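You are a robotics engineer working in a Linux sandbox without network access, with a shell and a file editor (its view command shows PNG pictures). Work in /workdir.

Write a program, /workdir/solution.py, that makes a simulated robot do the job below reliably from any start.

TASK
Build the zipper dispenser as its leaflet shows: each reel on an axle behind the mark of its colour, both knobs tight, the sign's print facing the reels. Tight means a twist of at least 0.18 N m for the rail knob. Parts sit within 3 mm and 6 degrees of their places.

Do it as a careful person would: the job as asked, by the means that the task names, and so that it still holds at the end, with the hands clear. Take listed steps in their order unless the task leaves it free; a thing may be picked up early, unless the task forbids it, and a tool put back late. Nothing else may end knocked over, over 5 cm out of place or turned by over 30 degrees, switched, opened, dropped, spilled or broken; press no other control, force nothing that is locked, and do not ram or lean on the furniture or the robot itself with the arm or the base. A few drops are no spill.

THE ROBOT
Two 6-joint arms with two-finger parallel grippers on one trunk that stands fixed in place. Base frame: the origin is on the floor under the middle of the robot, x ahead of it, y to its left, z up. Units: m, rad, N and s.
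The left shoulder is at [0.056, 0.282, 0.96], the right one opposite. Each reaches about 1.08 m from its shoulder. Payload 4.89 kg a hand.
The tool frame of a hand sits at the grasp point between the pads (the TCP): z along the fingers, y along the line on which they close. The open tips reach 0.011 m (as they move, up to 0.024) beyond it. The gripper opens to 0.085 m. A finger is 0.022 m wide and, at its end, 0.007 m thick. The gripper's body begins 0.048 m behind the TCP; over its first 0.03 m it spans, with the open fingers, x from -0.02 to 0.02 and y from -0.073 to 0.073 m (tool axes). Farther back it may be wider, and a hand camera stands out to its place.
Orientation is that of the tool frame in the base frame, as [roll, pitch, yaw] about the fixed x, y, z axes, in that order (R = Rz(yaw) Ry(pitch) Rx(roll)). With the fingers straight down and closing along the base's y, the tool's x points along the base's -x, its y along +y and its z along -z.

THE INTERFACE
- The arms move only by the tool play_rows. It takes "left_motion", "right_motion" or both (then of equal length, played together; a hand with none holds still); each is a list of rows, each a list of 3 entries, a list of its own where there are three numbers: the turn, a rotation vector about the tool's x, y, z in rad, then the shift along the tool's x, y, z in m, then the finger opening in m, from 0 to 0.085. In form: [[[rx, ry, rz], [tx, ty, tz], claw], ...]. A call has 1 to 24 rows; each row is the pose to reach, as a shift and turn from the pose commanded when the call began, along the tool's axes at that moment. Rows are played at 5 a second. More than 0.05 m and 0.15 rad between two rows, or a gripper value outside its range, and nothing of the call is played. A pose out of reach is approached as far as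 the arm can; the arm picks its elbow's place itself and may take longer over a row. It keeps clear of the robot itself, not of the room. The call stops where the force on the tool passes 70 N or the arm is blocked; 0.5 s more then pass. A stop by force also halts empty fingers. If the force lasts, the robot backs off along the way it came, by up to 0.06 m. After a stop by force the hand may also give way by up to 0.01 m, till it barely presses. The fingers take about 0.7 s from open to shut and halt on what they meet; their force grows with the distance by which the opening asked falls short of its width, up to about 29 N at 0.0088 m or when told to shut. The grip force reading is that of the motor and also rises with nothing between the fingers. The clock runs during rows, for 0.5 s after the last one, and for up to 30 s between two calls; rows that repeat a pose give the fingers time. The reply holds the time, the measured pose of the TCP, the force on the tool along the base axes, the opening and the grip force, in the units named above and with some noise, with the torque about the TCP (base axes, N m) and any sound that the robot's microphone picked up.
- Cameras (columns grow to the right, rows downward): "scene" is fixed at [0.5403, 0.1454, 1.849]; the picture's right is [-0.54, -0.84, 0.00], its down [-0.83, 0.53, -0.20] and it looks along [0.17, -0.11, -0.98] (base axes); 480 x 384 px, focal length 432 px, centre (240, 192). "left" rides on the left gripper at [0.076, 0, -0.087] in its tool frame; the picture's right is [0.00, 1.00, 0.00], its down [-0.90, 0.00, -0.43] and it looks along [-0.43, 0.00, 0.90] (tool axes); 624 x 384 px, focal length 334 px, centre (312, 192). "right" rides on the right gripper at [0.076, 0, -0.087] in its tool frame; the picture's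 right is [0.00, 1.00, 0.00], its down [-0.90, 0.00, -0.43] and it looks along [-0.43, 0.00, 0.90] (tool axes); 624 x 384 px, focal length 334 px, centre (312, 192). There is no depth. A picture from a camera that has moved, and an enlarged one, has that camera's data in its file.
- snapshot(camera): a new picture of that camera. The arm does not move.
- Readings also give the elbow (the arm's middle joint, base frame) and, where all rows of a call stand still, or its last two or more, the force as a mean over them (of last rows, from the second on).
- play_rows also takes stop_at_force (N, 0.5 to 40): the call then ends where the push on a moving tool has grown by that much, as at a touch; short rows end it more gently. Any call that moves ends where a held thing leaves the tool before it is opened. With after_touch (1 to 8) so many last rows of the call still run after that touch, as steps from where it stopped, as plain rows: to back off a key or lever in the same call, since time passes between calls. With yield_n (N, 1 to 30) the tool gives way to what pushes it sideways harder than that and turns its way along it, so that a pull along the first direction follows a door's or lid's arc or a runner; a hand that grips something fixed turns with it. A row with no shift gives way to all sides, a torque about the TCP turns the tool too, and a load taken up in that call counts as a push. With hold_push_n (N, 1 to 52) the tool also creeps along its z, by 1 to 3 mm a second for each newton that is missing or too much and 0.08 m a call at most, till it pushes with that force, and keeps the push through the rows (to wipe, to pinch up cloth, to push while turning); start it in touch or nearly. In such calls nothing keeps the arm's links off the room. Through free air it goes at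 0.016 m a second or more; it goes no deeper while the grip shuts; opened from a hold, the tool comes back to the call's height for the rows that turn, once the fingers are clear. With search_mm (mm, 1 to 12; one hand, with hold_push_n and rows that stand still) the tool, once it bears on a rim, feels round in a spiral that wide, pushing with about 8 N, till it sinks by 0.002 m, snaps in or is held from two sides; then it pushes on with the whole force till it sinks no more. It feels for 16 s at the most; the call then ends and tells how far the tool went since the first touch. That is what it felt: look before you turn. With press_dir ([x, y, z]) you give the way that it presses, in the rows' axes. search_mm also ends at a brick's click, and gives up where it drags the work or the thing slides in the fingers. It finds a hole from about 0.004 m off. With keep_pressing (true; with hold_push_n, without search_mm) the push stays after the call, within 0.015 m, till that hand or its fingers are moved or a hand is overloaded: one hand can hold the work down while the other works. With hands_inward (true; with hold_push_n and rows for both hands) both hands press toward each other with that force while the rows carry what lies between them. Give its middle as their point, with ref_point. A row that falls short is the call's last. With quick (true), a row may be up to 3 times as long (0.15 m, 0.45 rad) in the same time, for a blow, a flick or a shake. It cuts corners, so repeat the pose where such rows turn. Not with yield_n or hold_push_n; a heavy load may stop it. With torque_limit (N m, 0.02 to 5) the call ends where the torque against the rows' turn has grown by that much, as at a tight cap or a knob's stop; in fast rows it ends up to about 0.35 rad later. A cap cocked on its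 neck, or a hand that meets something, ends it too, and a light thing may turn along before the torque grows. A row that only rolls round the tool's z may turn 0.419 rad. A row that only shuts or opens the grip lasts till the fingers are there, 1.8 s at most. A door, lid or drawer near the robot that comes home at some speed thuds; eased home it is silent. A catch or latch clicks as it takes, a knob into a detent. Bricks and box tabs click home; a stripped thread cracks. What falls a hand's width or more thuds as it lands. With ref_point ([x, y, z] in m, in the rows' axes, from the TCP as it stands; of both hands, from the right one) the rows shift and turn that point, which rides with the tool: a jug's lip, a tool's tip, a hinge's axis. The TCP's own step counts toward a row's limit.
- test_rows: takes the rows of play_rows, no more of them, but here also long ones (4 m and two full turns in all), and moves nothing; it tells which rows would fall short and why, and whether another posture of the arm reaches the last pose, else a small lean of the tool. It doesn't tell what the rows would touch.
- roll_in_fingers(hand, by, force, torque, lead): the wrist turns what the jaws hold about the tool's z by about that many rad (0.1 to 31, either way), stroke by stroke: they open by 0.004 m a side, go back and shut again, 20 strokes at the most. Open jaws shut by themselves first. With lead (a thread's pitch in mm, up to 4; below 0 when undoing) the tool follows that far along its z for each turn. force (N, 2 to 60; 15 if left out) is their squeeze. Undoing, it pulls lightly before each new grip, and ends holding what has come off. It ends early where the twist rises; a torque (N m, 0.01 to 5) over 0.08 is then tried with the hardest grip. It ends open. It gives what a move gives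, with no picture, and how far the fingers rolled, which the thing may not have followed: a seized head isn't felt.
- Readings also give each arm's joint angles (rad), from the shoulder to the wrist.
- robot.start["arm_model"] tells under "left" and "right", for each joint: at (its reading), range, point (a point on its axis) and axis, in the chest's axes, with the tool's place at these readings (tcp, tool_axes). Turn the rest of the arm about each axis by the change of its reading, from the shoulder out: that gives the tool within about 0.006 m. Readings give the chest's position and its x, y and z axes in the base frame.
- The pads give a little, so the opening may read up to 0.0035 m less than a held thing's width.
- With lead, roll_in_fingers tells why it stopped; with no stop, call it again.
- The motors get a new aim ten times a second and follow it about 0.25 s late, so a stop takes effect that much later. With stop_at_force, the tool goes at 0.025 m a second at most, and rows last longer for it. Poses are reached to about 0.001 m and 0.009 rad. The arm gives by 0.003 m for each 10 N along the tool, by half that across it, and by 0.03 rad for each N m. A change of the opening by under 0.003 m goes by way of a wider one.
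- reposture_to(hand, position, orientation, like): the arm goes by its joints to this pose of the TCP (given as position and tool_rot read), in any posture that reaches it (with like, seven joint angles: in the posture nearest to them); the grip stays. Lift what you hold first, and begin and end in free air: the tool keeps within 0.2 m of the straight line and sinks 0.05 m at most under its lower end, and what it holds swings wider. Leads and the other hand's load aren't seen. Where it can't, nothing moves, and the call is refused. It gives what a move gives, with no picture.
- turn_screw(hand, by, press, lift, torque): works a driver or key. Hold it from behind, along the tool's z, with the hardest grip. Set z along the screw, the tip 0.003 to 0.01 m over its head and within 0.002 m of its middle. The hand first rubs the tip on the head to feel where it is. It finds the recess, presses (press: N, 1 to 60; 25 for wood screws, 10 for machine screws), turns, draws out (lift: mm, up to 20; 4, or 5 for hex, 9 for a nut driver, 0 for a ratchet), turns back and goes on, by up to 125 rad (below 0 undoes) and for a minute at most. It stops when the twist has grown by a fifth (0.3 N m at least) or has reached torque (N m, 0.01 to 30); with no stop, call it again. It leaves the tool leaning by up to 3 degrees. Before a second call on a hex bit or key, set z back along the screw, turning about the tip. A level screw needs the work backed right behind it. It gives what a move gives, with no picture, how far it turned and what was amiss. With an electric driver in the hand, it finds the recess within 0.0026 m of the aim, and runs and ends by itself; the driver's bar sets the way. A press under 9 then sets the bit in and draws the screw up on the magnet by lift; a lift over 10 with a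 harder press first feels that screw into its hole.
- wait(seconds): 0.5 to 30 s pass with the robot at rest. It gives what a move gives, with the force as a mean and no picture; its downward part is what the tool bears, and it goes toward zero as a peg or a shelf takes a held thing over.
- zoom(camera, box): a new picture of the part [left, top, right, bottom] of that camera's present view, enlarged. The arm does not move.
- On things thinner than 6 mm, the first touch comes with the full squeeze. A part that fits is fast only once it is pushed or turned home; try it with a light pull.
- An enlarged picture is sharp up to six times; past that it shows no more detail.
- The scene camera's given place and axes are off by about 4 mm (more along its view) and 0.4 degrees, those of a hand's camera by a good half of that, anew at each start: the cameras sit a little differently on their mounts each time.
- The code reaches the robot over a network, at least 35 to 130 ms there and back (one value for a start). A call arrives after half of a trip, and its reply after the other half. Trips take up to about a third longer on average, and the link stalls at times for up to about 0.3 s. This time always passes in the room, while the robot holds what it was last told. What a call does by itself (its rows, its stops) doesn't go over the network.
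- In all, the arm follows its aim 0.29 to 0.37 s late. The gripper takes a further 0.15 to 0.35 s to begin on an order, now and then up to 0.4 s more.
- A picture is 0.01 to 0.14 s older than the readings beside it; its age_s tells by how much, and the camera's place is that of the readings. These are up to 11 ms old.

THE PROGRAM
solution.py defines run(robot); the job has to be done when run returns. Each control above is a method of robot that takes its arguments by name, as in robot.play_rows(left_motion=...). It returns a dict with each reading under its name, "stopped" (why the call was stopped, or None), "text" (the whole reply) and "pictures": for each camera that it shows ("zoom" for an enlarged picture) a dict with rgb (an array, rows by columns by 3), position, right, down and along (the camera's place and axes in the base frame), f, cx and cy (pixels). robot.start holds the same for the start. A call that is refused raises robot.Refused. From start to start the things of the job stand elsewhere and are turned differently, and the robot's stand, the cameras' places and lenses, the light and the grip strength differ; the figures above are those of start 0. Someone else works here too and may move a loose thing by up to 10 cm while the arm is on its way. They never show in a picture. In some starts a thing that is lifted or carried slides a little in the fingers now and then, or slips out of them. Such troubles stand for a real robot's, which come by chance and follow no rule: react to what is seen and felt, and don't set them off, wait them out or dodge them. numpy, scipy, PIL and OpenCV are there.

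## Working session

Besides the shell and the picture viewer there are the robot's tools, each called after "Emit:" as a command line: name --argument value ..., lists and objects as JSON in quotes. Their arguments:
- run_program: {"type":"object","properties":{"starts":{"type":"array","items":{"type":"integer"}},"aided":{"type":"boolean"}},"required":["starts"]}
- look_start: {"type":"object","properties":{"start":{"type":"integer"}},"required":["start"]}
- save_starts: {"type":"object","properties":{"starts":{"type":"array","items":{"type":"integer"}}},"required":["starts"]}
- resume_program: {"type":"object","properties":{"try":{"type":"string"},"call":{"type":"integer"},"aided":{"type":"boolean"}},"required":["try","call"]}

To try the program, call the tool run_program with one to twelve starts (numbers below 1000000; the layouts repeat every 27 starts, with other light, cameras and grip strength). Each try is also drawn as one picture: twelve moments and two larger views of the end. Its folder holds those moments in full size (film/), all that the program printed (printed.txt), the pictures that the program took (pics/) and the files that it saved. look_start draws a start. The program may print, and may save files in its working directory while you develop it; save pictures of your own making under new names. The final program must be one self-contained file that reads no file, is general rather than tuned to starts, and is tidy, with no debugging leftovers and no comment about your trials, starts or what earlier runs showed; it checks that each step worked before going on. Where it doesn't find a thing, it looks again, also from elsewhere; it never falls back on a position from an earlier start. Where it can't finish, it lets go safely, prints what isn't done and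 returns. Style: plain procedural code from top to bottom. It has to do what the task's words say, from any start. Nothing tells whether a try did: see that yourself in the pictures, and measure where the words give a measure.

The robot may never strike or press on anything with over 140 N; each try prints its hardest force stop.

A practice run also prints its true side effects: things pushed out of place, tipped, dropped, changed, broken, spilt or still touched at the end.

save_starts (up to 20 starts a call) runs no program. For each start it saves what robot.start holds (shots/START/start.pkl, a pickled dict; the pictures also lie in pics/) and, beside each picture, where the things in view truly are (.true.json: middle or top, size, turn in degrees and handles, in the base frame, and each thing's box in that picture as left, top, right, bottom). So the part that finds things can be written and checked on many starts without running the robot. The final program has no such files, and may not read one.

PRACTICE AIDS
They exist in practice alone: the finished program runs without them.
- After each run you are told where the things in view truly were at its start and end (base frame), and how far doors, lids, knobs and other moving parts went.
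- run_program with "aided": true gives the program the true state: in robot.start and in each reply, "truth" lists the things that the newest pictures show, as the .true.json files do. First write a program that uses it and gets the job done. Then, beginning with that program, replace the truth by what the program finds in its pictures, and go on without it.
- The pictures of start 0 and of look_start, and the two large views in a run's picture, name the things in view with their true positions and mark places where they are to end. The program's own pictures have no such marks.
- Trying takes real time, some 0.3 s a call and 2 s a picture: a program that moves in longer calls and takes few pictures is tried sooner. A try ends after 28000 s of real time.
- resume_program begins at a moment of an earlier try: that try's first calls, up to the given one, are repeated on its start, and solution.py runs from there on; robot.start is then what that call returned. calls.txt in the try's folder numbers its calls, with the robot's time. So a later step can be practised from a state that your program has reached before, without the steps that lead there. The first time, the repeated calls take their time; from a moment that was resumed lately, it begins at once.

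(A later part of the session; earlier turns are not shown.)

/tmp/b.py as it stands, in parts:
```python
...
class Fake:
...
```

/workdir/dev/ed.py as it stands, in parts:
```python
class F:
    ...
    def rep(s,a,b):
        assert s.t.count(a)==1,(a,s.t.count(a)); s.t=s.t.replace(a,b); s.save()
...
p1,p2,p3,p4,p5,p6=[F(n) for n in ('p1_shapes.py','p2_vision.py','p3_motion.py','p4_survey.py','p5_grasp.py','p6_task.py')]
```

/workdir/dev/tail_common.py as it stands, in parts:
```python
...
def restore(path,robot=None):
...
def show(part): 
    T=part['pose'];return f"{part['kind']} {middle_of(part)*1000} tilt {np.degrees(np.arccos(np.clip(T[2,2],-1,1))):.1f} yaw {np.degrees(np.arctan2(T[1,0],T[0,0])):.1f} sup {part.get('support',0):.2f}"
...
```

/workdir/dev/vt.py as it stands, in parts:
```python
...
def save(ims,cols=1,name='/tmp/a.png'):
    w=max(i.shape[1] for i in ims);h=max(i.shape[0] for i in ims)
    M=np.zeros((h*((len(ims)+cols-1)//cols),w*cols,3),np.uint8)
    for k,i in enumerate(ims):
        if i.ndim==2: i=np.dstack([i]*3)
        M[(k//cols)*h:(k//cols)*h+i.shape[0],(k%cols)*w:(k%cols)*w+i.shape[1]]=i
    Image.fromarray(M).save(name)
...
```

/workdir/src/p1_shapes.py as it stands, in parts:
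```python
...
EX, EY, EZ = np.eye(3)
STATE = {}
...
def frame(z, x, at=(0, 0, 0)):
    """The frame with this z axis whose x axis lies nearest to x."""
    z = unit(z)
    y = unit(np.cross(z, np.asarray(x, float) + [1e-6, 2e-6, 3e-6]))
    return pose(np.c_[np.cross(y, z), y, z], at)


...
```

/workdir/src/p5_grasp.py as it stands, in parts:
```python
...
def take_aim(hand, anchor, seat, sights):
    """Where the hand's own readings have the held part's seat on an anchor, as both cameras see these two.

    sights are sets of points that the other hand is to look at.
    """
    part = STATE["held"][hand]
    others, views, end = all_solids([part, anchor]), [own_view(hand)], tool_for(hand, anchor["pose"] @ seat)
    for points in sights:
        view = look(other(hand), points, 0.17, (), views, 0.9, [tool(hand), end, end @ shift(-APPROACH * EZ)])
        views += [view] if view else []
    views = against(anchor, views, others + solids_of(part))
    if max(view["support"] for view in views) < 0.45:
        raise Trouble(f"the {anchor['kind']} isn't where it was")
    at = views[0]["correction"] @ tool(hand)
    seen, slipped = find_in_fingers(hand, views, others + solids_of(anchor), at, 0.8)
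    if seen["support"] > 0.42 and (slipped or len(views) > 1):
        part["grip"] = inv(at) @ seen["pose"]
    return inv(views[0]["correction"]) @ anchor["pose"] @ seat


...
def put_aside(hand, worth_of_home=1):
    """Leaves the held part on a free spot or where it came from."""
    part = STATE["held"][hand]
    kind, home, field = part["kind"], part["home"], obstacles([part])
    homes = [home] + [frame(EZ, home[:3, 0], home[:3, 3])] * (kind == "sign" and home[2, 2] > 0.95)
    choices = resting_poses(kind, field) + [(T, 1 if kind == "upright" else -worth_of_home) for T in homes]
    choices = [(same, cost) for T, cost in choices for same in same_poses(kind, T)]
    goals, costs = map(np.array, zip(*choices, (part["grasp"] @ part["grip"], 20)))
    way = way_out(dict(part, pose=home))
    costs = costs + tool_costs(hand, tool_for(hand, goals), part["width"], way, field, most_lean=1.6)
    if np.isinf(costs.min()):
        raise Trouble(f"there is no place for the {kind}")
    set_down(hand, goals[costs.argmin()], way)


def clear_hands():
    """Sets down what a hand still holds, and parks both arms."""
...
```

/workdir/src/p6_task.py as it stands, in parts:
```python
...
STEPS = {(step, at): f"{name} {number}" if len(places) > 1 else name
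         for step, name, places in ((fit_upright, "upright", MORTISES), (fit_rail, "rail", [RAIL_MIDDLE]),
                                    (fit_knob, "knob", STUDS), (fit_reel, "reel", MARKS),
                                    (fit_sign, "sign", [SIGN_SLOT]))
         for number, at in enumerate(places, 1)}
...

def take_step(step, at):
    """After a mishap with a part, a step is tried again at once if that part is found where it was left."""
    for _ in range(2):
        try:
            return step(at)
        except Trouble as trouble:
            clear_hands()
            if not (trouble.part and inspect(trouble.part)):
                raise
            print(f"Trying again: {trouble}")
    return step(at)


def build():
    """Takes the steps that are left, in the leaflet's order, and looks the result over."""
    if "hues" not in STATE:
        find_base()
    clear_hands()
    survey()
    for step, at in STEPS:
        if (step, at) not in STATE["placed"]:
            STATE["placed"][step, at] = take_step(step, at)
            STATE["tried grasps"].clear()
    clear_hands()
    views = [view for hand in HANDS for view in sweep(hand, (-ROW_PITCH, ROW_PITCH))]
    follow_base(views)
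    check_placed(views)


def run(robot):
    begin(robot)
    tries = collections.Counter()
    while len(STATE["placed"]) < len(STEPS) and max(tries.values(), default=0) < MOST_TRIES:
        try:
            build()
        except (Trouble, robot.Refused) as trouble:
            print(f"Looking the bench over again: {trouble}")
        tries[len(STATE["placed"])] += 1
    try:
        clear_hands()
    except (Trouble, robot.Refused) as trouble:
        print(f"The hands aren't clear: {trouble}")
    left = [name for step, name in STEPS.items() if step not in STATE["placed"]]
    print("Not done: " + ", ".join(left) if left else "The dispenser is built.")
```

```bash
cd /workdir; cp -r src bak/src_1505; python3 - <<'E'
exec(open('dev/ed.py').read())
p5.rep('''    homes = [home] + [frame(EZ, home[:3, 0], home[:3, 3])] * (kind == "sign" and home[2, 2] > 0.95)
''','''    homes = [home, frame(EZ, home[:3, 0], home[:3, 3])] if kind == "sign" and home[2, 2] > 0.95 else [home]
''')
p5.rep('''    if seen["support"] > 0.42 and (slipped or len(views) > 1):
''','''    # A sign that only its own hand sees, edge-on, doesn't show how it is turned.
    edge_on = part["kind"] == "sign" and seen["shown"] < 70
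    if seen["support"] > 0.42 and (slipped or len(views) > 1) and not edge_on:
''')
E
grep -n "edge_on" src/p5*.py; cat dev/ed.py; cat build.sh; cat dev/tail_log.py | head -120; for r in runs/031* runs/030* runs/029*; do echo $r $(wc -l < $r/calls.txt) $(stat -c %y $r/pics/$(ls -tr $r/pics | head -1) | cut -c12-19) $(stat -c %y $r/calls.txt | cut -c12-19) $(tail -1 $r/log.txt 2>/dev/null | cut -c1-40); done
```

```text
377:    edge_on = part["kind"] == "sign" and seen["shown"] < 70
378:    if seen["support"] > 0.42 and (slipped or len(views) > 1) and not edge_on:
class F:
    def __init__(s,name): s.name='/workdir/src/'+name; s.t=open(s.name).read()
    def rep(s,a,b):
        assert s.t.count(a)==1,(a,s.t.count(a)); s.t=s.t.replace(a,b); s.save()
    def fn(s,name,text):
        "replace a whole top-level function"
        a=s.t.index('def '+name+'('); b=s.t.find('\n\n\n',a); b=len(s.t) if b<0 else b
        s.t=s.t[:a]+text.strip('\n')+(s.t[b:] or '\n'); s.save()
    def save(s): open(s.name,'w').write(s.t)
p1,p2,p3,p4,p5,p6=[F(n) for n in ('p1_shapes.py','p2_vision.py','p3_motion.py','p4_survey.py','p5_grasp.py','p6_task.py')]
#!/bin/bash
cd /workdir
if [ -z "$1" ]; then cat src/p*.py > solution.py; else cat src/p*.py dev/tail_common.py "$@" > solution.py; fi
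python3 -m py_compile solution.py && wc -l solution.py
DEV['dir']=os.getcwd();DEV['logfile']=open('log.txt','a')
def wrap(name,after):
    f=globals()[name]
    def g(*a,**k):
        t=time.process_time();r=f(*a,**k);after(r,time.process_time()-t,*a,**k);return r
    g.__name__=name;globals()[name]=g
def after_inspect(r,t,part):
    log('inspect',r,show(part),f'cpu {t:.1f}')
    overlay('inspect_'+part['kind'],DEV['views'][-3:] if not r else part['views'],[part],all_solids([part]))
wrap('inspect',after_inspect)
DEV['views']=[]
def after_picture(r,t,*a,**k): DEV['views']=DEV['views'][-3:]+[r]
wrap('picture',after_picture)
def after_refit(r,t,part,views,others,slack,axes=None,*a,**k):
    who=sys._getframe(2).f_code.co_name
    if who not in ('take_hold','is_seated','follow'): return
    axes=shift(middle_of(part)) if axes is None else axes
    d=inv(axes)@r['pose']@inv(part['pose'])@axes
    log(' refit',who,part['kind'],f"sup {r['support']:.2f}",'moved',(middle_of(r)-middle_of(part))@axes[:3,:3]*1000,np.degrees(turn_vector(d)),*[f"{v['camera'][0]} {v['support']:.2f} {(spot(v['correction'],middle_of(part))-middle_of(part))*1000}" for v in views if 'correction' in v])
    anchor=sys._getframe(2).f_locals.get('anchor',STATE['base'] if who=='is_seated' else None)
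    if len(views)<=4 and who!='follow': overlay(who+'_'+part['kind'],views,[r]+([anchor] if anchor else []),all_solids([p for p in STATE['parts'] if p is anchor or (p['kind']==part['kind'] and distance(p['pose'],part['pose'])<0.012)]))
wrap('refit',after_refit)
def after_fingers(r,t,hand,views,others,at,good):
    r,slipped=r
    f=sys._getframe(2);who=f.f_code.co_name;part=STATE['held'][hand]
    d=inv(at)@r['pose']@inv(part['grip']);q=inv(at)@r['pose']@inv(part['square grip'])
    log(' fingers',who,part['kind'],'SLIPPED' if slipped else '',f"n {r['shown']}",f"sup {r['support']:.2f} w {float(reading(hand,'grip_width'))*1000:.1f}",'moved',(middle_of(r)-middle_of(dict(part,pose=at@part['grip'])))@at[:3,:3]*1000,np.degrees(turn_vector(d)),'off square %.1f'%np.degrees(np.linalg.norm(turn_vector(q))),*[f"{v['camera'][0]} {v['support']:.2f} {(spot(v['correction'],middle_of(part))-middle_of(part))*1000}" for v in views if 'correction' in v],f'cpu {t:.0f}')
    anchor=f.f_locals.get('anchor')
    overlay(who+'_'+part['kind'],views,[r]+([anchor] if anchor else []),all_solids([part,anchor]) if anchor else others)
wrap('find_in_fingers',after_fingers)
def after_lean(r,t,part,*a):
    if r and sys._getframe(2).f_code.co_name=='is_seated':
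        b=max(r,key=lambda p:p['support']);log('  lean fit',f"sup {b['support']:.2f}",(middle_of(b)-middle_of(part))@part['pose'][:3,:3]*1000,np.degrees(turn_vector(inv(part['pose'])@b['pose'])))
wrap('rival_fits',after_lean)
def after_wiggle(r,t,hand,way): log('  wiggle',reading(hand,'ft_force'))
wrap('wiggle',after_wiggle)
def after_let(r,t,hand): log('  let go',hand)
wrap('let_go',after_let)
_take_hold=take_hold
def take_hold(part,plan):
    G=plan['from']@inv(plan['grip']);H=plan.get('to',plan['from'])@inv(plan['grip'])
    log('plan',plan['hand'],f"cost {plan.get('cost',0):.2f} w {plan['width']*1000:.0f}",'rest' if plan.get('rest') else '','z pick',G[:3,2]*100,'z place',H[:3,2]*100,'tcp in part',inv(plan['grip'])[:3,3]*1000,'to',plan.get('to',plan['from'])[:3,3]*1000,'skew %.0f'%np.degrees(offness(part,plan['from'])[1]))
    _take_hold(part,plan)
    log(' picked, width',reading(plan['hand'],'grip_width')*1000,'force',reading(plan['hand'],'ft_force'))
def after_survey(r,t):
    log('survey',len(STATE['map']['views']),f'cpu {t:.0f}')
    for p in STATE['parts']: log('    ',show(p),f"lik {p.get('likeness',0):.2f}")
    for p in STATE['doubtful']:
        if p['support']>0.4: log('     ?',show(p),f"lik {p.get('likeness',0):.2f}")
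    H=obstacles()[0]
    im=cv2.applyColorMap(np.clip((H-0.72)*1300,0,255).astype(np.uint8),cv2.COLORMAP_TURBO)[::-1,::-1]
    cv2.imwrite(f"map{DEV['calls']}.png",np.hstack([im,np.clip(STATE['map']['colours']*220,0,255).astype(np.uint8)[::-1,::-1,::-1]]))
wrap('survey',after_survey)
def after_push(r,t,hand,*a,**k): log('  push left %.1f'%(r*1000),reading(hand,'ft_force'),reading(hand,'moment')*1000)
wrap('push',after_push)
def after_axle_in(r,t,reel): log('  axle_in',r)
wrap('axle_in',after_axle_in)
def after_plan(r,t,part,*a): log(f'  plan_move cost {r["cost"]:.2f} cpu {t:.0f}')
wrap('plan_move',after_plan)
def after_claw(r,t,hand,o):
    if sys._getframe(2).f_code.co_name=='centre_axle': log('  pinch',o*1000,r*1000)
wrap('set_claw',after_claw)
def after_seated(r,t,part,views):
    if not r: log('  NOT SEATED',show(part))
wrap('is_seated',after_seated)
class Trouble(Exception):
    def __init__(s,m,part=None):
        super().__init__(m);s.part=part;log('TROUBLE',m)
def before(name):
    f=globals()[name]
    def g(*a):
        log('=====',name,a);checkpoint(name[4:] if a else name);return f(*a)
    g.__name__=name;globals()[name]=g
for n in ('fit_upright','fit_rail','fit_knob','fit_reel','fit_sign','clear_hands'): before(n)
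STEPS={(globals()[f.__name__],at):name for (f,at),name in STEPS.items()}
_run=run
def run(robot):
    import traceback
    try: _run(robot)
    except Exception: log(traceback.format_exc());print(traceback.format_exc()[-600:])
    log('END',len(STATE['placed']))
def resume_from(paths,skip=True):
    "makes run() go on from the checkpoint that suits the start"
    import glob
    def begin(robot):
        best=None
        for p in paths:
            p=glob.glob('/workdir/runs/'+p+'*.pkl')[0]
            r=Uk(open(p,'rb')).load()['readings']
            d=abs(r['t']-robot.start['t'])/100+sum(np.linalg.norm(np.subtract(r[h+'_position'],robot.start[h+'_position'])) for h in HANDS)
            if best is None or d<best[0]: best=(d,p)
        Uk.memo_.clear();restore(best[1],robot);log('resumed',best)
    globals()['begin']=begin
    for name in ('survey','clear_hands') if skip else ():
        def once(name=name,f=globals()[name]): globals()[name]=f
        globals()[name]=once
def after_wander(r,t,hand,*a): log('  wander',hand,None if r is None else len(r),f'margin {a[-1]*1000:.0f} cpu {t:.1f}')
wrap('wander',after_wander)
def after_drag(r,t,part): log('  dragged',show(part))
wrap('push_clear',after_drag)
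def after_print(r,t,sign): log('  print',show(sign))
wrap('print_forward',after_print)
runs/031*
runs/030_start17 1829 00:00:00 00:00:00
runs/030_start18 988 00:00:00 00:00:00
runs/030_start19 1039 00:00:00 00:00:00
runs/030_start20 6 00:00:00 00:00:00
runs/030_start21 1015 00:00:00 00:00:00
runs/029_start29 306 00:00:00 00:00:00 [304 t=404 real=481] checkpoint clear_ha
runs/029_start32 308 00:00:00 00:00:00 [306 t=427 real=480] checkpoint clear_habash: runs/031*/calls.txt: No such file or directory
ls: cannot access 'runs/031*/pics': No such file or directory
stat: cannot statx 'runs/031*/pics/': No such file or directory
stat: cannot statx 'runs/031*/calls.txt': No such file or directory
```

```bash
cd /workdir; python3 - <<'E'
exec(open('dev/ed.py').read())
p6.rep('''def take_step(step, at):
''','''def say(text):
    print(f"{STATE['readings']['t']:.0f} s: {text}")


def take_step(step, at):
''')
p6.rep('''            print(f"Trying again: {trouble}")''','''            say(f"trying again, as {trouble}")''')
p6.rep('''            STATE["tried grasps"].clear()
''','''            STATE["tried grasps"].clear()
            say(f"{STEPS[step, at]} is in place")
''')
p6.rep('''        except (Trouble, robot.Refused) as trouble:
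            print(f"Looking the bench over again: {trouble}")''','''        except Exception as trouble:
            say(f"looking the bench over again after {trouble!r}")''')
p6.rep('''    except (Trouble, robot.Refused) as trouble:
        print(f"The hands aren't clear: {trouble}")''','''    except Exception as trouble:
        say(f"the hands aren't clear after {trouble!r}")''')
p6.rep('''    print("Not done: " + ", ".join(left) if left else "The dispenser is built.")''','''    say("not done: " + ", ".join(left) if left else "the dispenser is built")''')
E
cat > /tmp/c.py <<'E'
exec(open('/tmp/b.py').read().split("def picture")[0])
restore('/workdir/runs/032_start20/ck_1364_clear_hands.pkl');STATE['robot']=Fake()
def check_grip(h): pass
def check_hold(h): pass
print(STATE['held'].keys(), STATE['readings']['t'])
t=time.time();clear_hands();print('ok',STATE['held'].keys(),time.time()-t, show([p for p in STATE['parts'] if p['kind']=='sign'][0]))
say('x')
E
python3 /tmp/c.py; ./build.sh; python3 dev/lint.py
```

```text
dict_keys(['left']) 2259.6
ok dict_keys([]) 0.9340033531188965 sign [1041.5 -153.4  914.5] tilt 29.9 yaw -179.9 sup 0.51
2260 s: x
2552 solution.py
never used {'_'}
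long lines []
```

```bash
cd /workdir; cp solution.py bak/solution_clean_1502.py
```

```text
(no output)
```

Emit:
run_program --starts '[24,22,23,25,26,27]' --aided false

```text
start 24: the program ran to its end; ended at 3106 s after 1948 calls; force stops 0; side effects: none; picture: runs/033_start24/film.png
truly, at the start (base frame, m): slotted upright middle [0.618, 0.243, 0.781], turned -121.0 degrees; slotted upright middle [0.966, 0.434, 0.781], turned 122.0 degrees; slotted upright middle [0.873, 0.47, 0.781], turned -134.0 degrees; slotted upright middle [0.824, 0.537, 0.758], turned -7.0 degrees; slotted upright middle [0.921, 0.119, 0.765], turned -128.0 degrees; reel axle middle [0.279, 0.644, 0.767], turned -135.0 degrees; black zipper tape reel middle [0.422, 0.631, 0.791], turned -135.0 degrees; reel axle middle [0.343, 0.58, 0.767], turned -135.0 degrees; pink zipper tape reel middle [0.42, 0.799, 0.791], turned -135.0 degrees; reel axle middle [0.664, 0.251, 0.767], turned -135.0 degrees; teal zipper tape reel middle [0.337, 0.716, 0.791], turned -135.0 degrees; reel axle middle [0.728, 0.188, 0.767], turned -135.0 degrees; yellow zipper tape reel middle [0.505, 0.714, 0.791], turned -135.0 degrees; guide rail middle [0.519, 0.41, 0.756], turned -45.0 degrees; header sign middle [0.877, 0.387, 0.828], turned -45.0 degrees; rail knob middle [0.39, 0.535, 0.759], turned -45.0 degrees
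truly, at the end (base frame, m): slotted upright middle [0.552, 0.602, 0.796], turned 134.0 degrees; slotted upright middle [0.63, 0.522, 0.796], turned 134.0 degrees; slotted upright middle [0.591, 0.562, 0.796], turned 135.0 degrees; slotted upright middle [0.708, 0.441, 0.796], turned 134.0 degrees; slotted upright middle [0.668, 0.482, 0.796], turned -45.0 degrees; reel axle middle [0.649, 0.503, 0.821], turned 44.0 degrees; black zipper tape reel middle [0.571, 0.583, 0.82], turned -136.0 degrees; pink zipper tape reel middle [0.61, 0.542, 0.82], turned -136.0 degrees; teal zipper tape reel middle [0.65, 0.502, 0.82], turned -136.0 degrees; yellow zipper tape reel middle [0.688, 0.461, 0.82], turned -136.0 degrees; guide rail middle [0.575, 0.469, 0.778], turned -46.0 degrees; header sign middle [0.671, 0.562, 0.831], turned -46.0 degrees; rail knob middle [0.664, 0.377, 0.795], turned -65.0 degrees; rail knob middle [0.486, 0.56, 0.795], turned -31.0 degrees; dispenser base middle [0.622, 0.514, 0.772], turned -46.0 degrees
368 s: upright 1 is in place
446 s: upright 2 is in place
520 s: upright 3 is in place
644 s: upright 4 is in place
777 s: upright 5 is in place
931 s: looking the bench over again after Trouble('the rail had to be pushed clear')
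1249 s: rail is in place
1487 s: knob 1 is in place
1582 s: looking the bench over again after Trouble('no such part is to be seen where it can be gripped')
1893 s: looking the bench over again after Trouble('no such part is to be seen where it can be gripped')
2355 s: knob 2 is in place
2526 s: reel 1 is in place
2682 s: reel 2 is in place
2823 s: reel 3 is in place
2988 s: reel 4 is in place
3061 s: sign is in place
3106 s: the dispenser is built

start 22: the program ran to its end; ended at 2180 s after 1139 calls; force stops 0; side effects: none; picture: runs/033_start22/film.png
truly, at the start (base frame, m): slotted upright middle [0.773, -0.354, 0.781], turned -26.0 degrees; slotted upright middle [0.65, -0.3, 0.79], turned 37.0 degrees; slotted upright middle [0.969, -0.185, 0.781], turned -108.0 degrees; slotted upright middle [0.606, 0.053, 0.781], turned 31.0 degrees; slotted upright middle [0.839, -0.407, 0.752], turned -118.0 degrees; reel axle middle [0.653, 0.408, 0.767], turned 180.0 degrees; black zipper tape reel middle [0.744, 0.298, 0.791], turned 180.0 degrees; reel axle middle [0.653, 0.318, 0.767], turned 180.0 degrees; pink zipper tape reel middle [0.863, 0.418, 0.791], turned 180.0 degrees; reel axle middle [0.647, -0.142, 0.767], turned 180.0 degrees; teal zipper tape reel middle [0.745, 0.418, 0.791], turned 180.0 degrees; reel axle middle [0.647, -0.232, 0.767], turned 180.0 degrees; yellow zipper tape reel middle [0.862, 0.298, 0.791], turned 180.0 degrees; guide rail middle [0.657, 0.073, 0.756], turned -90.0 degrees; header sign middle [0.894, -0.197, 0.828], turned -90.0 degrees; rail knob middle [0.654, 0.253, 0.759], turned -90.0 degrees
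truly, at the end (base frame, m): slotted upright middle [0.813, 0.074, 0.796], turned 90.0 degrees; slotted upright middle [0.813, 0.129, 0.796], turned 90.0 degrees; slotted upright middle [0.812, 0.018, 0.796], turned -90.0 degrees; slotted upright middle [0.814, 0.185, 0.796], turned -90.0 degrees; slotted upright middle [0.812, -0.038, 0.796], turned 89.0 degrees; black zipper tape reel middle [0.814, 0.157, 0.82], turned 180.0 degrees; reel axle middle [0.812, -0.011, 0.821], turned 0.0 degrees; pink zipper tape reel middle [0.814, 0.101, 0.82], turned 180.0 degrees; teal zipper tape reel middle [0.813, 0.047, 0.82], turned 179.0 degrees; reel axle middle [0.813, 0.047, 0.821], turned -1.0 degrees; yellow zipper tape reel middle [0.813, -0.011, 0.82], turned 0.0 degrees; guide rail middle [0.738, 0.074, 0.778], turned -91.0 degrees; header sign middle [0.869, 0.073, 0.831], turned -91.0 degrees; rail knob middle [0.738, 0.202, 0.795], turned -109.0 degrees; rail knob middle [0.736, -0.054, 0.795], turned -95.0 degrees
353 s: upright 1 is in place
412 s: upright 2 is in place
472 s: upright 3 is in place
534 s: upright 4 is in place
609 s: upright 5 is in place
715 s: rail is in place
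947 s: knob 1 is in place
1175 s: knob 2 is in place
1313 s: trying again, as the right arm can't get out of the way
1485 s: reel 1 is in place
1667 s: reel 2 is in place
1853 s: reel 3 is in place
2002 s: reel 4 is in place
2102 s: sign is in place
2180 s: the dispenser is built

start 23: the program ran to its end; ended at 1967 s after 1047 calls; force stops 0; side effects: none; picture: runs/033_start23/film.png
truly, at the start (base frame, m): slotted upright middle [0.896, -0.317, 0.79], turned 75.0 degrees; slotted upright middle [0.975, -0.199, 0.781], turned 169.0 degrees; slotted upright middle [0.802, -0.262, 0.792], turned -90.0 degrees; slotted upright middle [0.803, -0.356, 0.781], turned 159.0 degrees; slotted upright middle [0.677, -0.405, 0.765], turned -3.0 degrees; reel axle middle [0.653, 0.408, 0.767], turned 180.0 degrees; black zipper tape reel middle [0.744, 0.298, 0.791], turned 180.0 degrees; reel axle middle [0.653, 0.318, 0.767], turned 180.0 degrees; pink zipper tape reel middle [0.863, 0.418, 0.791], turned 180.0 degrees; reel axle middle [0.647, -0.142, 0.767], turned 180.0 degrees; teal zipper tape reel middle [0.745, 0.418, 0.791], turned 180.0 degrees; reel axle middle [0.647, -0.232, 0.767], turned 180.0 degrees; yellow zipper tape reel middle [0.862, 0.298, 0.791], turned 180.0 degrees; guide rail middle [0.657, 0.073, 0.756], turned -90.0 degrees; header sign middle [0.894, -0.197, 0.828], turned -90.0 degrees; rail knob middle [0.654, 0.253, 0.759], turned -90.0 degrees
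truly, at the end (base frame, m): slotted upright middle [0.812, 0.073, 0.796], turned 90.0 degrees; slotted upright middle [0.812, 0.017, 0.796], turned -90.0 degrees; slotted upright middle [0.812, 0.185, 0.796], turned -90.0 degrees; slotted upright middle [0.812, 0.129, 0.796], turned -90.0 degrees; slotted upright middle [0.812, -0.039, 0.796], turned 90.0 degrees; reel axle middle [0.812, 0.101, 0.821], turned 180.0 degrees; black zipper tape reel middle [0.812, 0.156, 0.82], turned 180.0 degrees; reel axle middle [0.813, 0.156, 0.821], turned -180.0 degrees; pink zipper tape reel middle [0.812, 0.102, 0.82], turned 180.0 degrees; reel axle middle [0.811, 0.044, 0.821], turned 0.0 degrees; teal zipper tape reel middle [0.811, 0.045, 0.82], turned 180.0 degrees; yellow zipper tape reel middle [0.812, -0.011, 0.82], turned 0.0 degrees; guide rail middle [0.735, 0.072, 0.778], turned -90.0 degrees; header sign middle [0.868, 0.073, 0.831], turned -90.0 degrees; rail knob middle [0.736, 0.201, 0.795], turned -110.0 degrees; rail knob middle [0.736, -0.055, 0.795], turned 16.0 degrees
336 s: upright 1 is in place
403 s: upright 2 is in place
476 s: upright 3 is in place
535 s: upright 4 is in place
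593 s: upright 5 is in place
689 s: rail is in place
918 s: knob 1 is in place
1150 s: knob 2 is in place
1286 s: reel 1 is in place
1425 s: reel 2 is in place
1636 s: reel 3 is in place
1820 s: reel 4 is in place
1890 s: sign is in place
1967 s: the dispenser is built

start 25: the program ran to its end; ended at 2341 s after 1291 calls; force stops 0; side effects: none; picture: runs/033_start25/film.png
truly, at the start (base frame, m): slotted upright middle [0.872, -0.145, 0.774], turned 90.0 degrees; slotted upright middle [0.977, -0.084, 0.752], turned -157.0 degrees; slotted upright middle [0.645, -0.375, 0.79], turned -172.0 degrees; slotted upright middle [0.972, -0.247, 0.781], turned -158.0 degrees; slotted upright middle [0.81, -0.461, 0.765], turned 12.0 degrees; reel axle middle [0.653, 0.358, 0.767], turned 180.0 degrees; black zipper tape reel middle [0.744, 0.248, 0.791], turned 180.0 degrees; reel axle middle [0.653, 0.268, 0.767], turned 180.0 degrees; pink zipper tape reel middle [0.862, 0.368, 0.791], turned 180.0 degrees; reel axle middle [0.646, -0.192, 0.767], turned 0.0 degrees; teal zipper tape reel middle [0.744, 0.368, 0.791], turned 180.0 degrees; reel axle middle [0.646, -0.282, 0.767], turned 0.0 degrees; yellow zipper tape reel middle [0.862, 0.248, 0.791], turned 180.0 degrees; guide rail middle [0.657, 0.023, 0.756], turned -90.0 degrees; header sign middle [0.896, -0.247, 0.828], turned -90.0 degrees; rail knob middle [0.654, 0.203, 0.759], turned -90.0 degrees
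truly, at the end (base frame, m): slotted upright middle [0.812, -0.088, 0.796], turned 89.0 degrees; slotted upright middle [0.812, -0.033, 0.796], turned -90.0 degrees; slotted upright middle [0.813, 0.135, 0.796], turned -91.0 degrees; slotted upright middle [0.813, 0.079, 0.796], turned -90.0 degrees; slotted upright middle [0.812, 0.024, 0.796], turned 90.0 degrees; reel axle middle [0.813, 0.107, 0.821], turned 0.0 degrees; black zipper tape reel middle [0.812, 0.107, 0.82], turned 180.0 degrees; reel axle middle [0.813, -0.06, 0.821], turned 0.0 degrees; pink zipper tape reel middle [0.813, 0.052, 0.82], turned 179.0 degrees; reel axle middle [0.813, 0.051, 0.821], turned 179.0 degrees; teal zipper tape reel middle [0.813, -0.005, 0.82], turned 180.0 degrees; reel axle middle [0.813, -0.004, 0.821], turned 180.0 degrees; yellow zipper tape reel middle [0.812, -0.061, 0.82], turned 0.0 degrees; guide rail middle [0.737, 0.024, 0.778], turned -90.0 degrees; header sign middle [0.867, 0.023, 0.831], turned -90.0 degrees; rail knob middle [0.737, 0.152, 0.795], turned -126.0 degrees
353 s: upright 1 is in place
417 s: upright 2 is in place
484 s: upright 3 is in place
612 s: upright 4 is in place
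723 s: upright 5 is in place
819 s: rail is in place
1055 s: knob 1 is in place
1285 s: knob 2 is in place
1445 s: reel 1 is in place
1607 s: reel 2 is in place
1805 s: reel 3 is in place
1908 s: looking the bench over again after Trouble("the right arm can't get out of the way")
2210 s: reel 4 is in place
2281 s: sign is in place
2341 s: the dispenser is built

start 26: the program ran to its end; ended at 2576 s after 1455 calls; force stops 0; side effects: none; picture: runs/033_start26/film.png
truly, at the start (base frame, m): slotted upright middle [0.664, -0.296, 0.79], turned 33.0 degrees; slotted upright middle [0.94, -0.282, 0.781], turned -151.0 degrees; slotted upright middle [0.86, -0.268, 0.786], turned -180.0 degrees; slotted upright middle [0.634, 0.122, 0.79], turned -81.0 degrees; slotted upright middle [0.806, -0.321, 0.79], turned 90.0 degrees; reel axle middle [0.653, 0.408, 0.767], turned 180.0 degrees; black zipper tape reel middle [0.744, 0.298, 0.791], turned 180.0 degrees; reel axle middle [0.653, 0.318, 0.767], turned 180.0 degrees; pink zipper tape reel middle [0.863, 0.418, 0.791], turned 180.0 degrees; reel axle middle [0.647, -0.142, 0.767], turned 180.0 degrees; teal zipper tape reel middle [0.745, 0.418, 0.791], turned 180.0 degrees; reel axle middle [0.647, -0.232, 0.767], turned 180.0 degrees; yellow zipper tape reel middle [0.862, 0.298, 0.791], turned 180.0 degrees; guide rail middle [0.593, -0.161, 0.747], turned -89.0 degrees; header sign middle [0.897, -0.197, 0.828], turned -90.0 degrees; rail knob middle [0.654, 0.253, 0.759], turned -90.0 degrees
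truly, at the end (base frame, m): slotted upright middle [0.814, 0.017, 0.796], turned -90.0 degrees; slotted upright middle [0.813, -0.038, 0.796], turned -90.0 degrees; slotted upright middle [0.814, 0.074, 0.796], turned -90.0 degrees; slotted upright middle [0.814, 0.185, 0.796], turned -90.0 degrees; slotted upright middle [0.815, 0.13, 0.796], turned 90.0 degrees; black zipper tape reel middle [0.815, 0.157, 0.82], turned 180.0 degrees; reel axle middle [0.814, 0.045, 0.821], turned 0.0 degrees; pink zipper tape reel middle [0.815, 0.102, 0.82], turned 180.0 degrees; teal zipper tape reel middle [0.814, 0.045, 0.82], turned 180.0 degrees; yellow zipper tape reel middle [0.814, -0.011, 0.82], turned 0.0 degrees; guide rail middle [0.738, 0.075, 0.778], turned -90.0 degrees; header sign middle [0.872, 0.074, 0.831], turned -90.0 degrees; rail knob middle [0.737, -0.054, 0.795], turned -97.0 degrees; rail knob middle [0.739, 0.202, 0.795], turned -132.0 degrees
370 s: upright 1 is in place
400 s: looking the bench over again after Trouble("the upright isn't where it was")
698 s: upright 2 is in place
758 s: upright 3 is in place
829 s: upright 4 is in place
902 s: upright 5 is in place
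981 s: rail is in place
1282 s: knob 1 is in place
1516 s: knob 2 is in place
1680 s: reel 1 is in place
1847 s: reel 2 is in place
1965 s: looking the bench over again after Trouble("the right arm can't get out of the way")
2266 s: reel 3 is in place
2420 s: reel 4 is in place
2493 s: sign is in place
2576 s: the dispenser is built

start 27: the program ran to its end; ended at 2270 s after 1154 calls; force stops 0; side effects: none; picture: runs/033_start27/film.png
truly, at the start (base frame, m): slotted upright middle [0.724, -0.367, 0.781], turned 57.0 degrees; slotted upright middle [0.813, -0.349, 0.781], turned 94.0 degrees; slotted upright middle [0.938, -0.091, 0.781], turned -18.0 degrees; slotted upright middle [0.608, 0.055, 0.781], turned 8.0 degrees; slotted upright middle [0.647, -0.321, 0.79], turned 159.0 degrees; reel axle middle [0.653, 0.408, 0.767], turned 180.0 degrees; black zipper tape reel middle [0.744, 0.298, 0.791], turned 180.0 degrees; reel axle middle [0.653, 0.318, 0.767], turned 180.0 degrees; pink zipper tape reel middle [0.863, 0.418, 0.791], turned 180.0 degrees; reel axle middle [0.647, -0.142, 0.767], turned 180.0 degrees; teal zipper tape reel middle [0.745, 0.418, 0.791], turned 180.0 degrees; reel axle middle [0.647, -0.232, 0.767], turned 180.0 degrees; yellow zipper tape reel middle [0.862, 0.298, 0.791], turned 180.0 degrees; guide rail middle [0.657, 0.073, 0.756], turned -90.0 degrees; header sign middle [0.894, -0.197, 0.828], turned -90.0 degrees; rail knob middle [0.654, 0.253, 0.759], turned -90.0 degrees
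truly, at the end (base frame, m): slotted upright middle [0.815, 0.074, 0.796], turned 89.0 degrees; slotted upright middle [0.814, 0.017, 0.796], turned -92.0 degrees; slotted upright middle [0.813, -0.039, 0.796], turned -91.0 degrees; slotted upright middle [0.818, 0.185, 0.796], turned -91.0 degrees; slotted upright middle [0.817, 0.13, 0.796], turned -91.0 degrees; reel axle middle [0.818, 0.157, 0.821], turned -1.0 degrees; black zipper tape reel middle [0.818, 0.157, 0.82], turned 179.0 degrees; reel axle middle [0.816, 0.101, 0.821], turned -1.0 degrees; pink zipper tape reel middle [0.816, 0.101, 0.82], turned 179.0 degrees; reel axle middle [0.815, 0.045, 0.821], turned -1.0 degrees; teal zipper tape reel middle [0.815, 0.046, 0.82], turned -1.0 degrees; reel axle middle [0.814, -0.009, 0.821], turned -1.0 degrees; yellow zipper tape reel middle [0.814, -0.01, 0.82], turned -1.0 degrees; guide rail middle [0.74, 0.075, 0.778], turned -91.0 degrees; header sign middle [0.871, 0.073, 0.831], turned -91.0 degrees; rail knob middle [0.742, 0.203, 0.795], turned -108.0 degrees
358 s: upright 1 is in place
454 s: upright 2 is in place
512 s: upright 3 is in place
579 s: upright 4 is in place
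657 s: upright 5 is in place
724 s: rail is in place
976 s: knob 1 is in place
1210 s: knob 2 is in place
1376 s: reel 1 is in place
1527 s: reel 2 is in place
1690 s: trying again, as the reel didn't come up
1766 s: reel 3 is in place
1960 s: reel 4 is in place
2106 s: trying again, as the sign doesn't go in
2186 s: sign is in place
2270 s: the dispenser is built
```

```bash
cd /workdir; python3 - <<'E'
from PIL import Image
for s in (24,22,23,25,26,27):
    print(Image.open(f'runs/033_start{s}/film.png').size)
ims=[Image.open(f'runs/033_start{s}/film.png').convert('RGB') for s in (24,22,23,25,26,27)]
w,h=ims[0].size
E
grep -n "KNOB_TORQUE" src/*.py | head; ls runs/033_start25
```

```text
(1280, 1000)
(1280, 1000)
(1280, 1000)
(1280, 1000)
(1280, 1000)
(1280, 1000)
src/p1_shapes.py:215:AXLE_LENGTH, KNOB_TORQUE = 49 * MM, 0.28
src/p6_task.py:127:        stopped = call("roll_in_fingers", hand=hand, by=25, force=20, torque=KNOB_TORQUE, lead=1.0)["stopped"]
calls.txt
film
film.png
pics
printed.txt
solution.py
```

View /workdir/runs/033_start25/film.png

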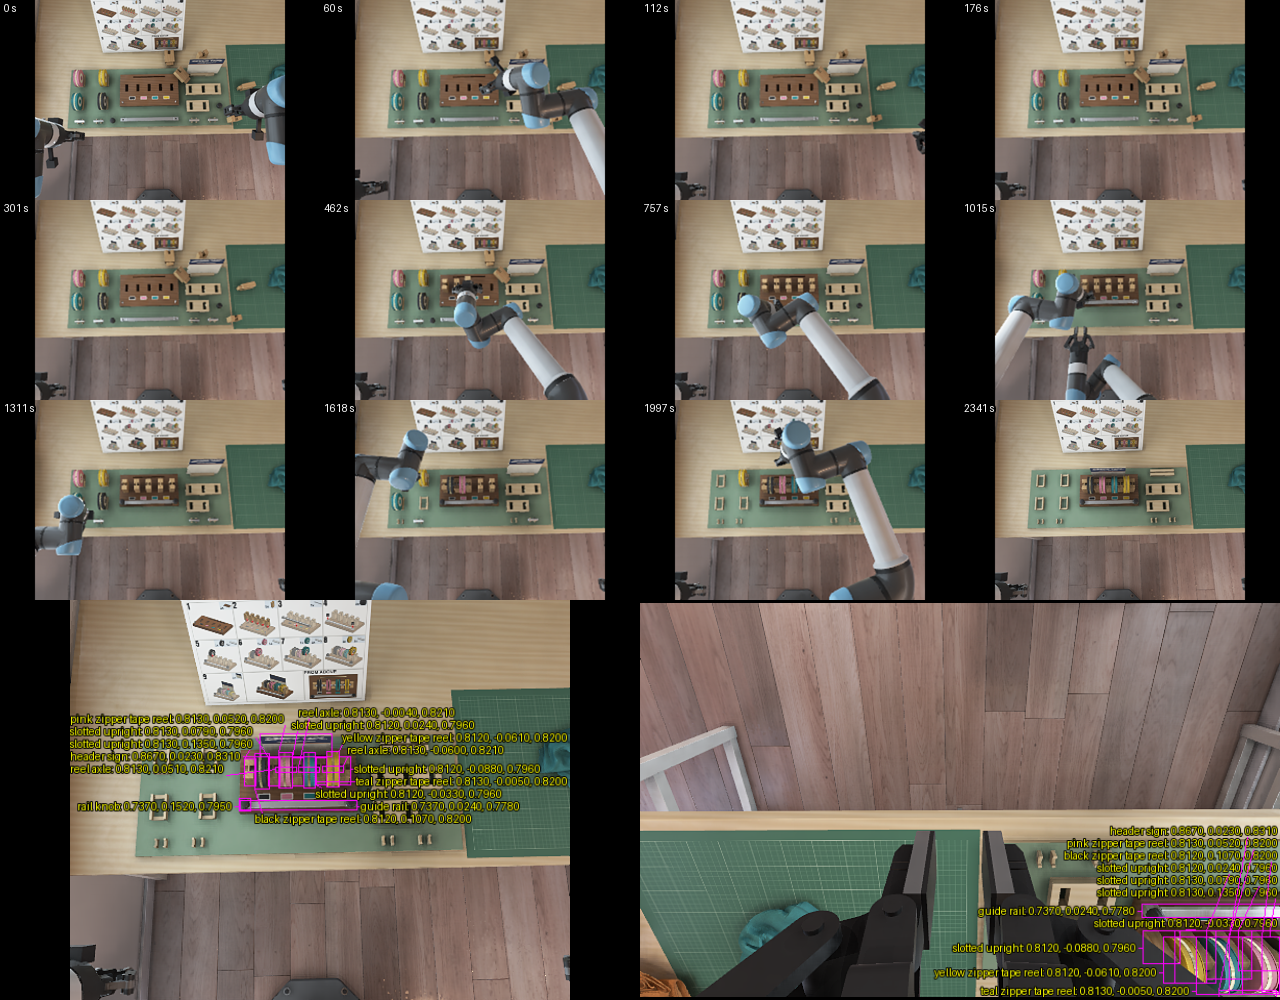

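```bash
cd /workdir; cat > dev/ends.py <<'E'
import sys,glob,os,json,numpy as np
from PIL import Image,ImageDraw
run,starts=sys.argv[1],sys.argv[2:]
rows=[]
for s in starts:
    fs=sorted(glob.glob(f'/workdir/runs/{run}_start{s}/pics/*.png'),key=lambda f:int(os.path.basename(f).split('_')[0]))
    wide=[f for f in fs if 'zoom' not in f][-14:]
    def score(f):
        im=np.asarray(Image.open(f).convert('RGB')).astype(int)
        pink=(im[...,0]>im[...,1]+35)&(im[...,2]>im[...,1]+12)
        if pink.sum()<200: return 1e9
        y,x=np.nonzero(pink);return np.hypot(np.median(x)-312,np.median(y)-150)
    wide.sort(key=score)
    rows.append([(s,f) for f in wide[:3]])
M=Image.new('RGB',(624*3,384*len(rows)))
for i,r in enumerate(rows):
    for j,(s,f) in enumerate(r):
        im=Image.open(f).convert('RGB');ImageDraw.Draw(im).text((5,5),f'{s} {os.path.basename(f)}',fill=(255,0,0));M.paste(im,(624*j,384*i))
M.save('/tmp/ends.png')
E
python3 dev/ends.py 033 24 22 23; cp /tmp/ends.png /tmp/ends1.png; python3 dev/ends.py 033 25 26 27
```

```text
(no output)
```

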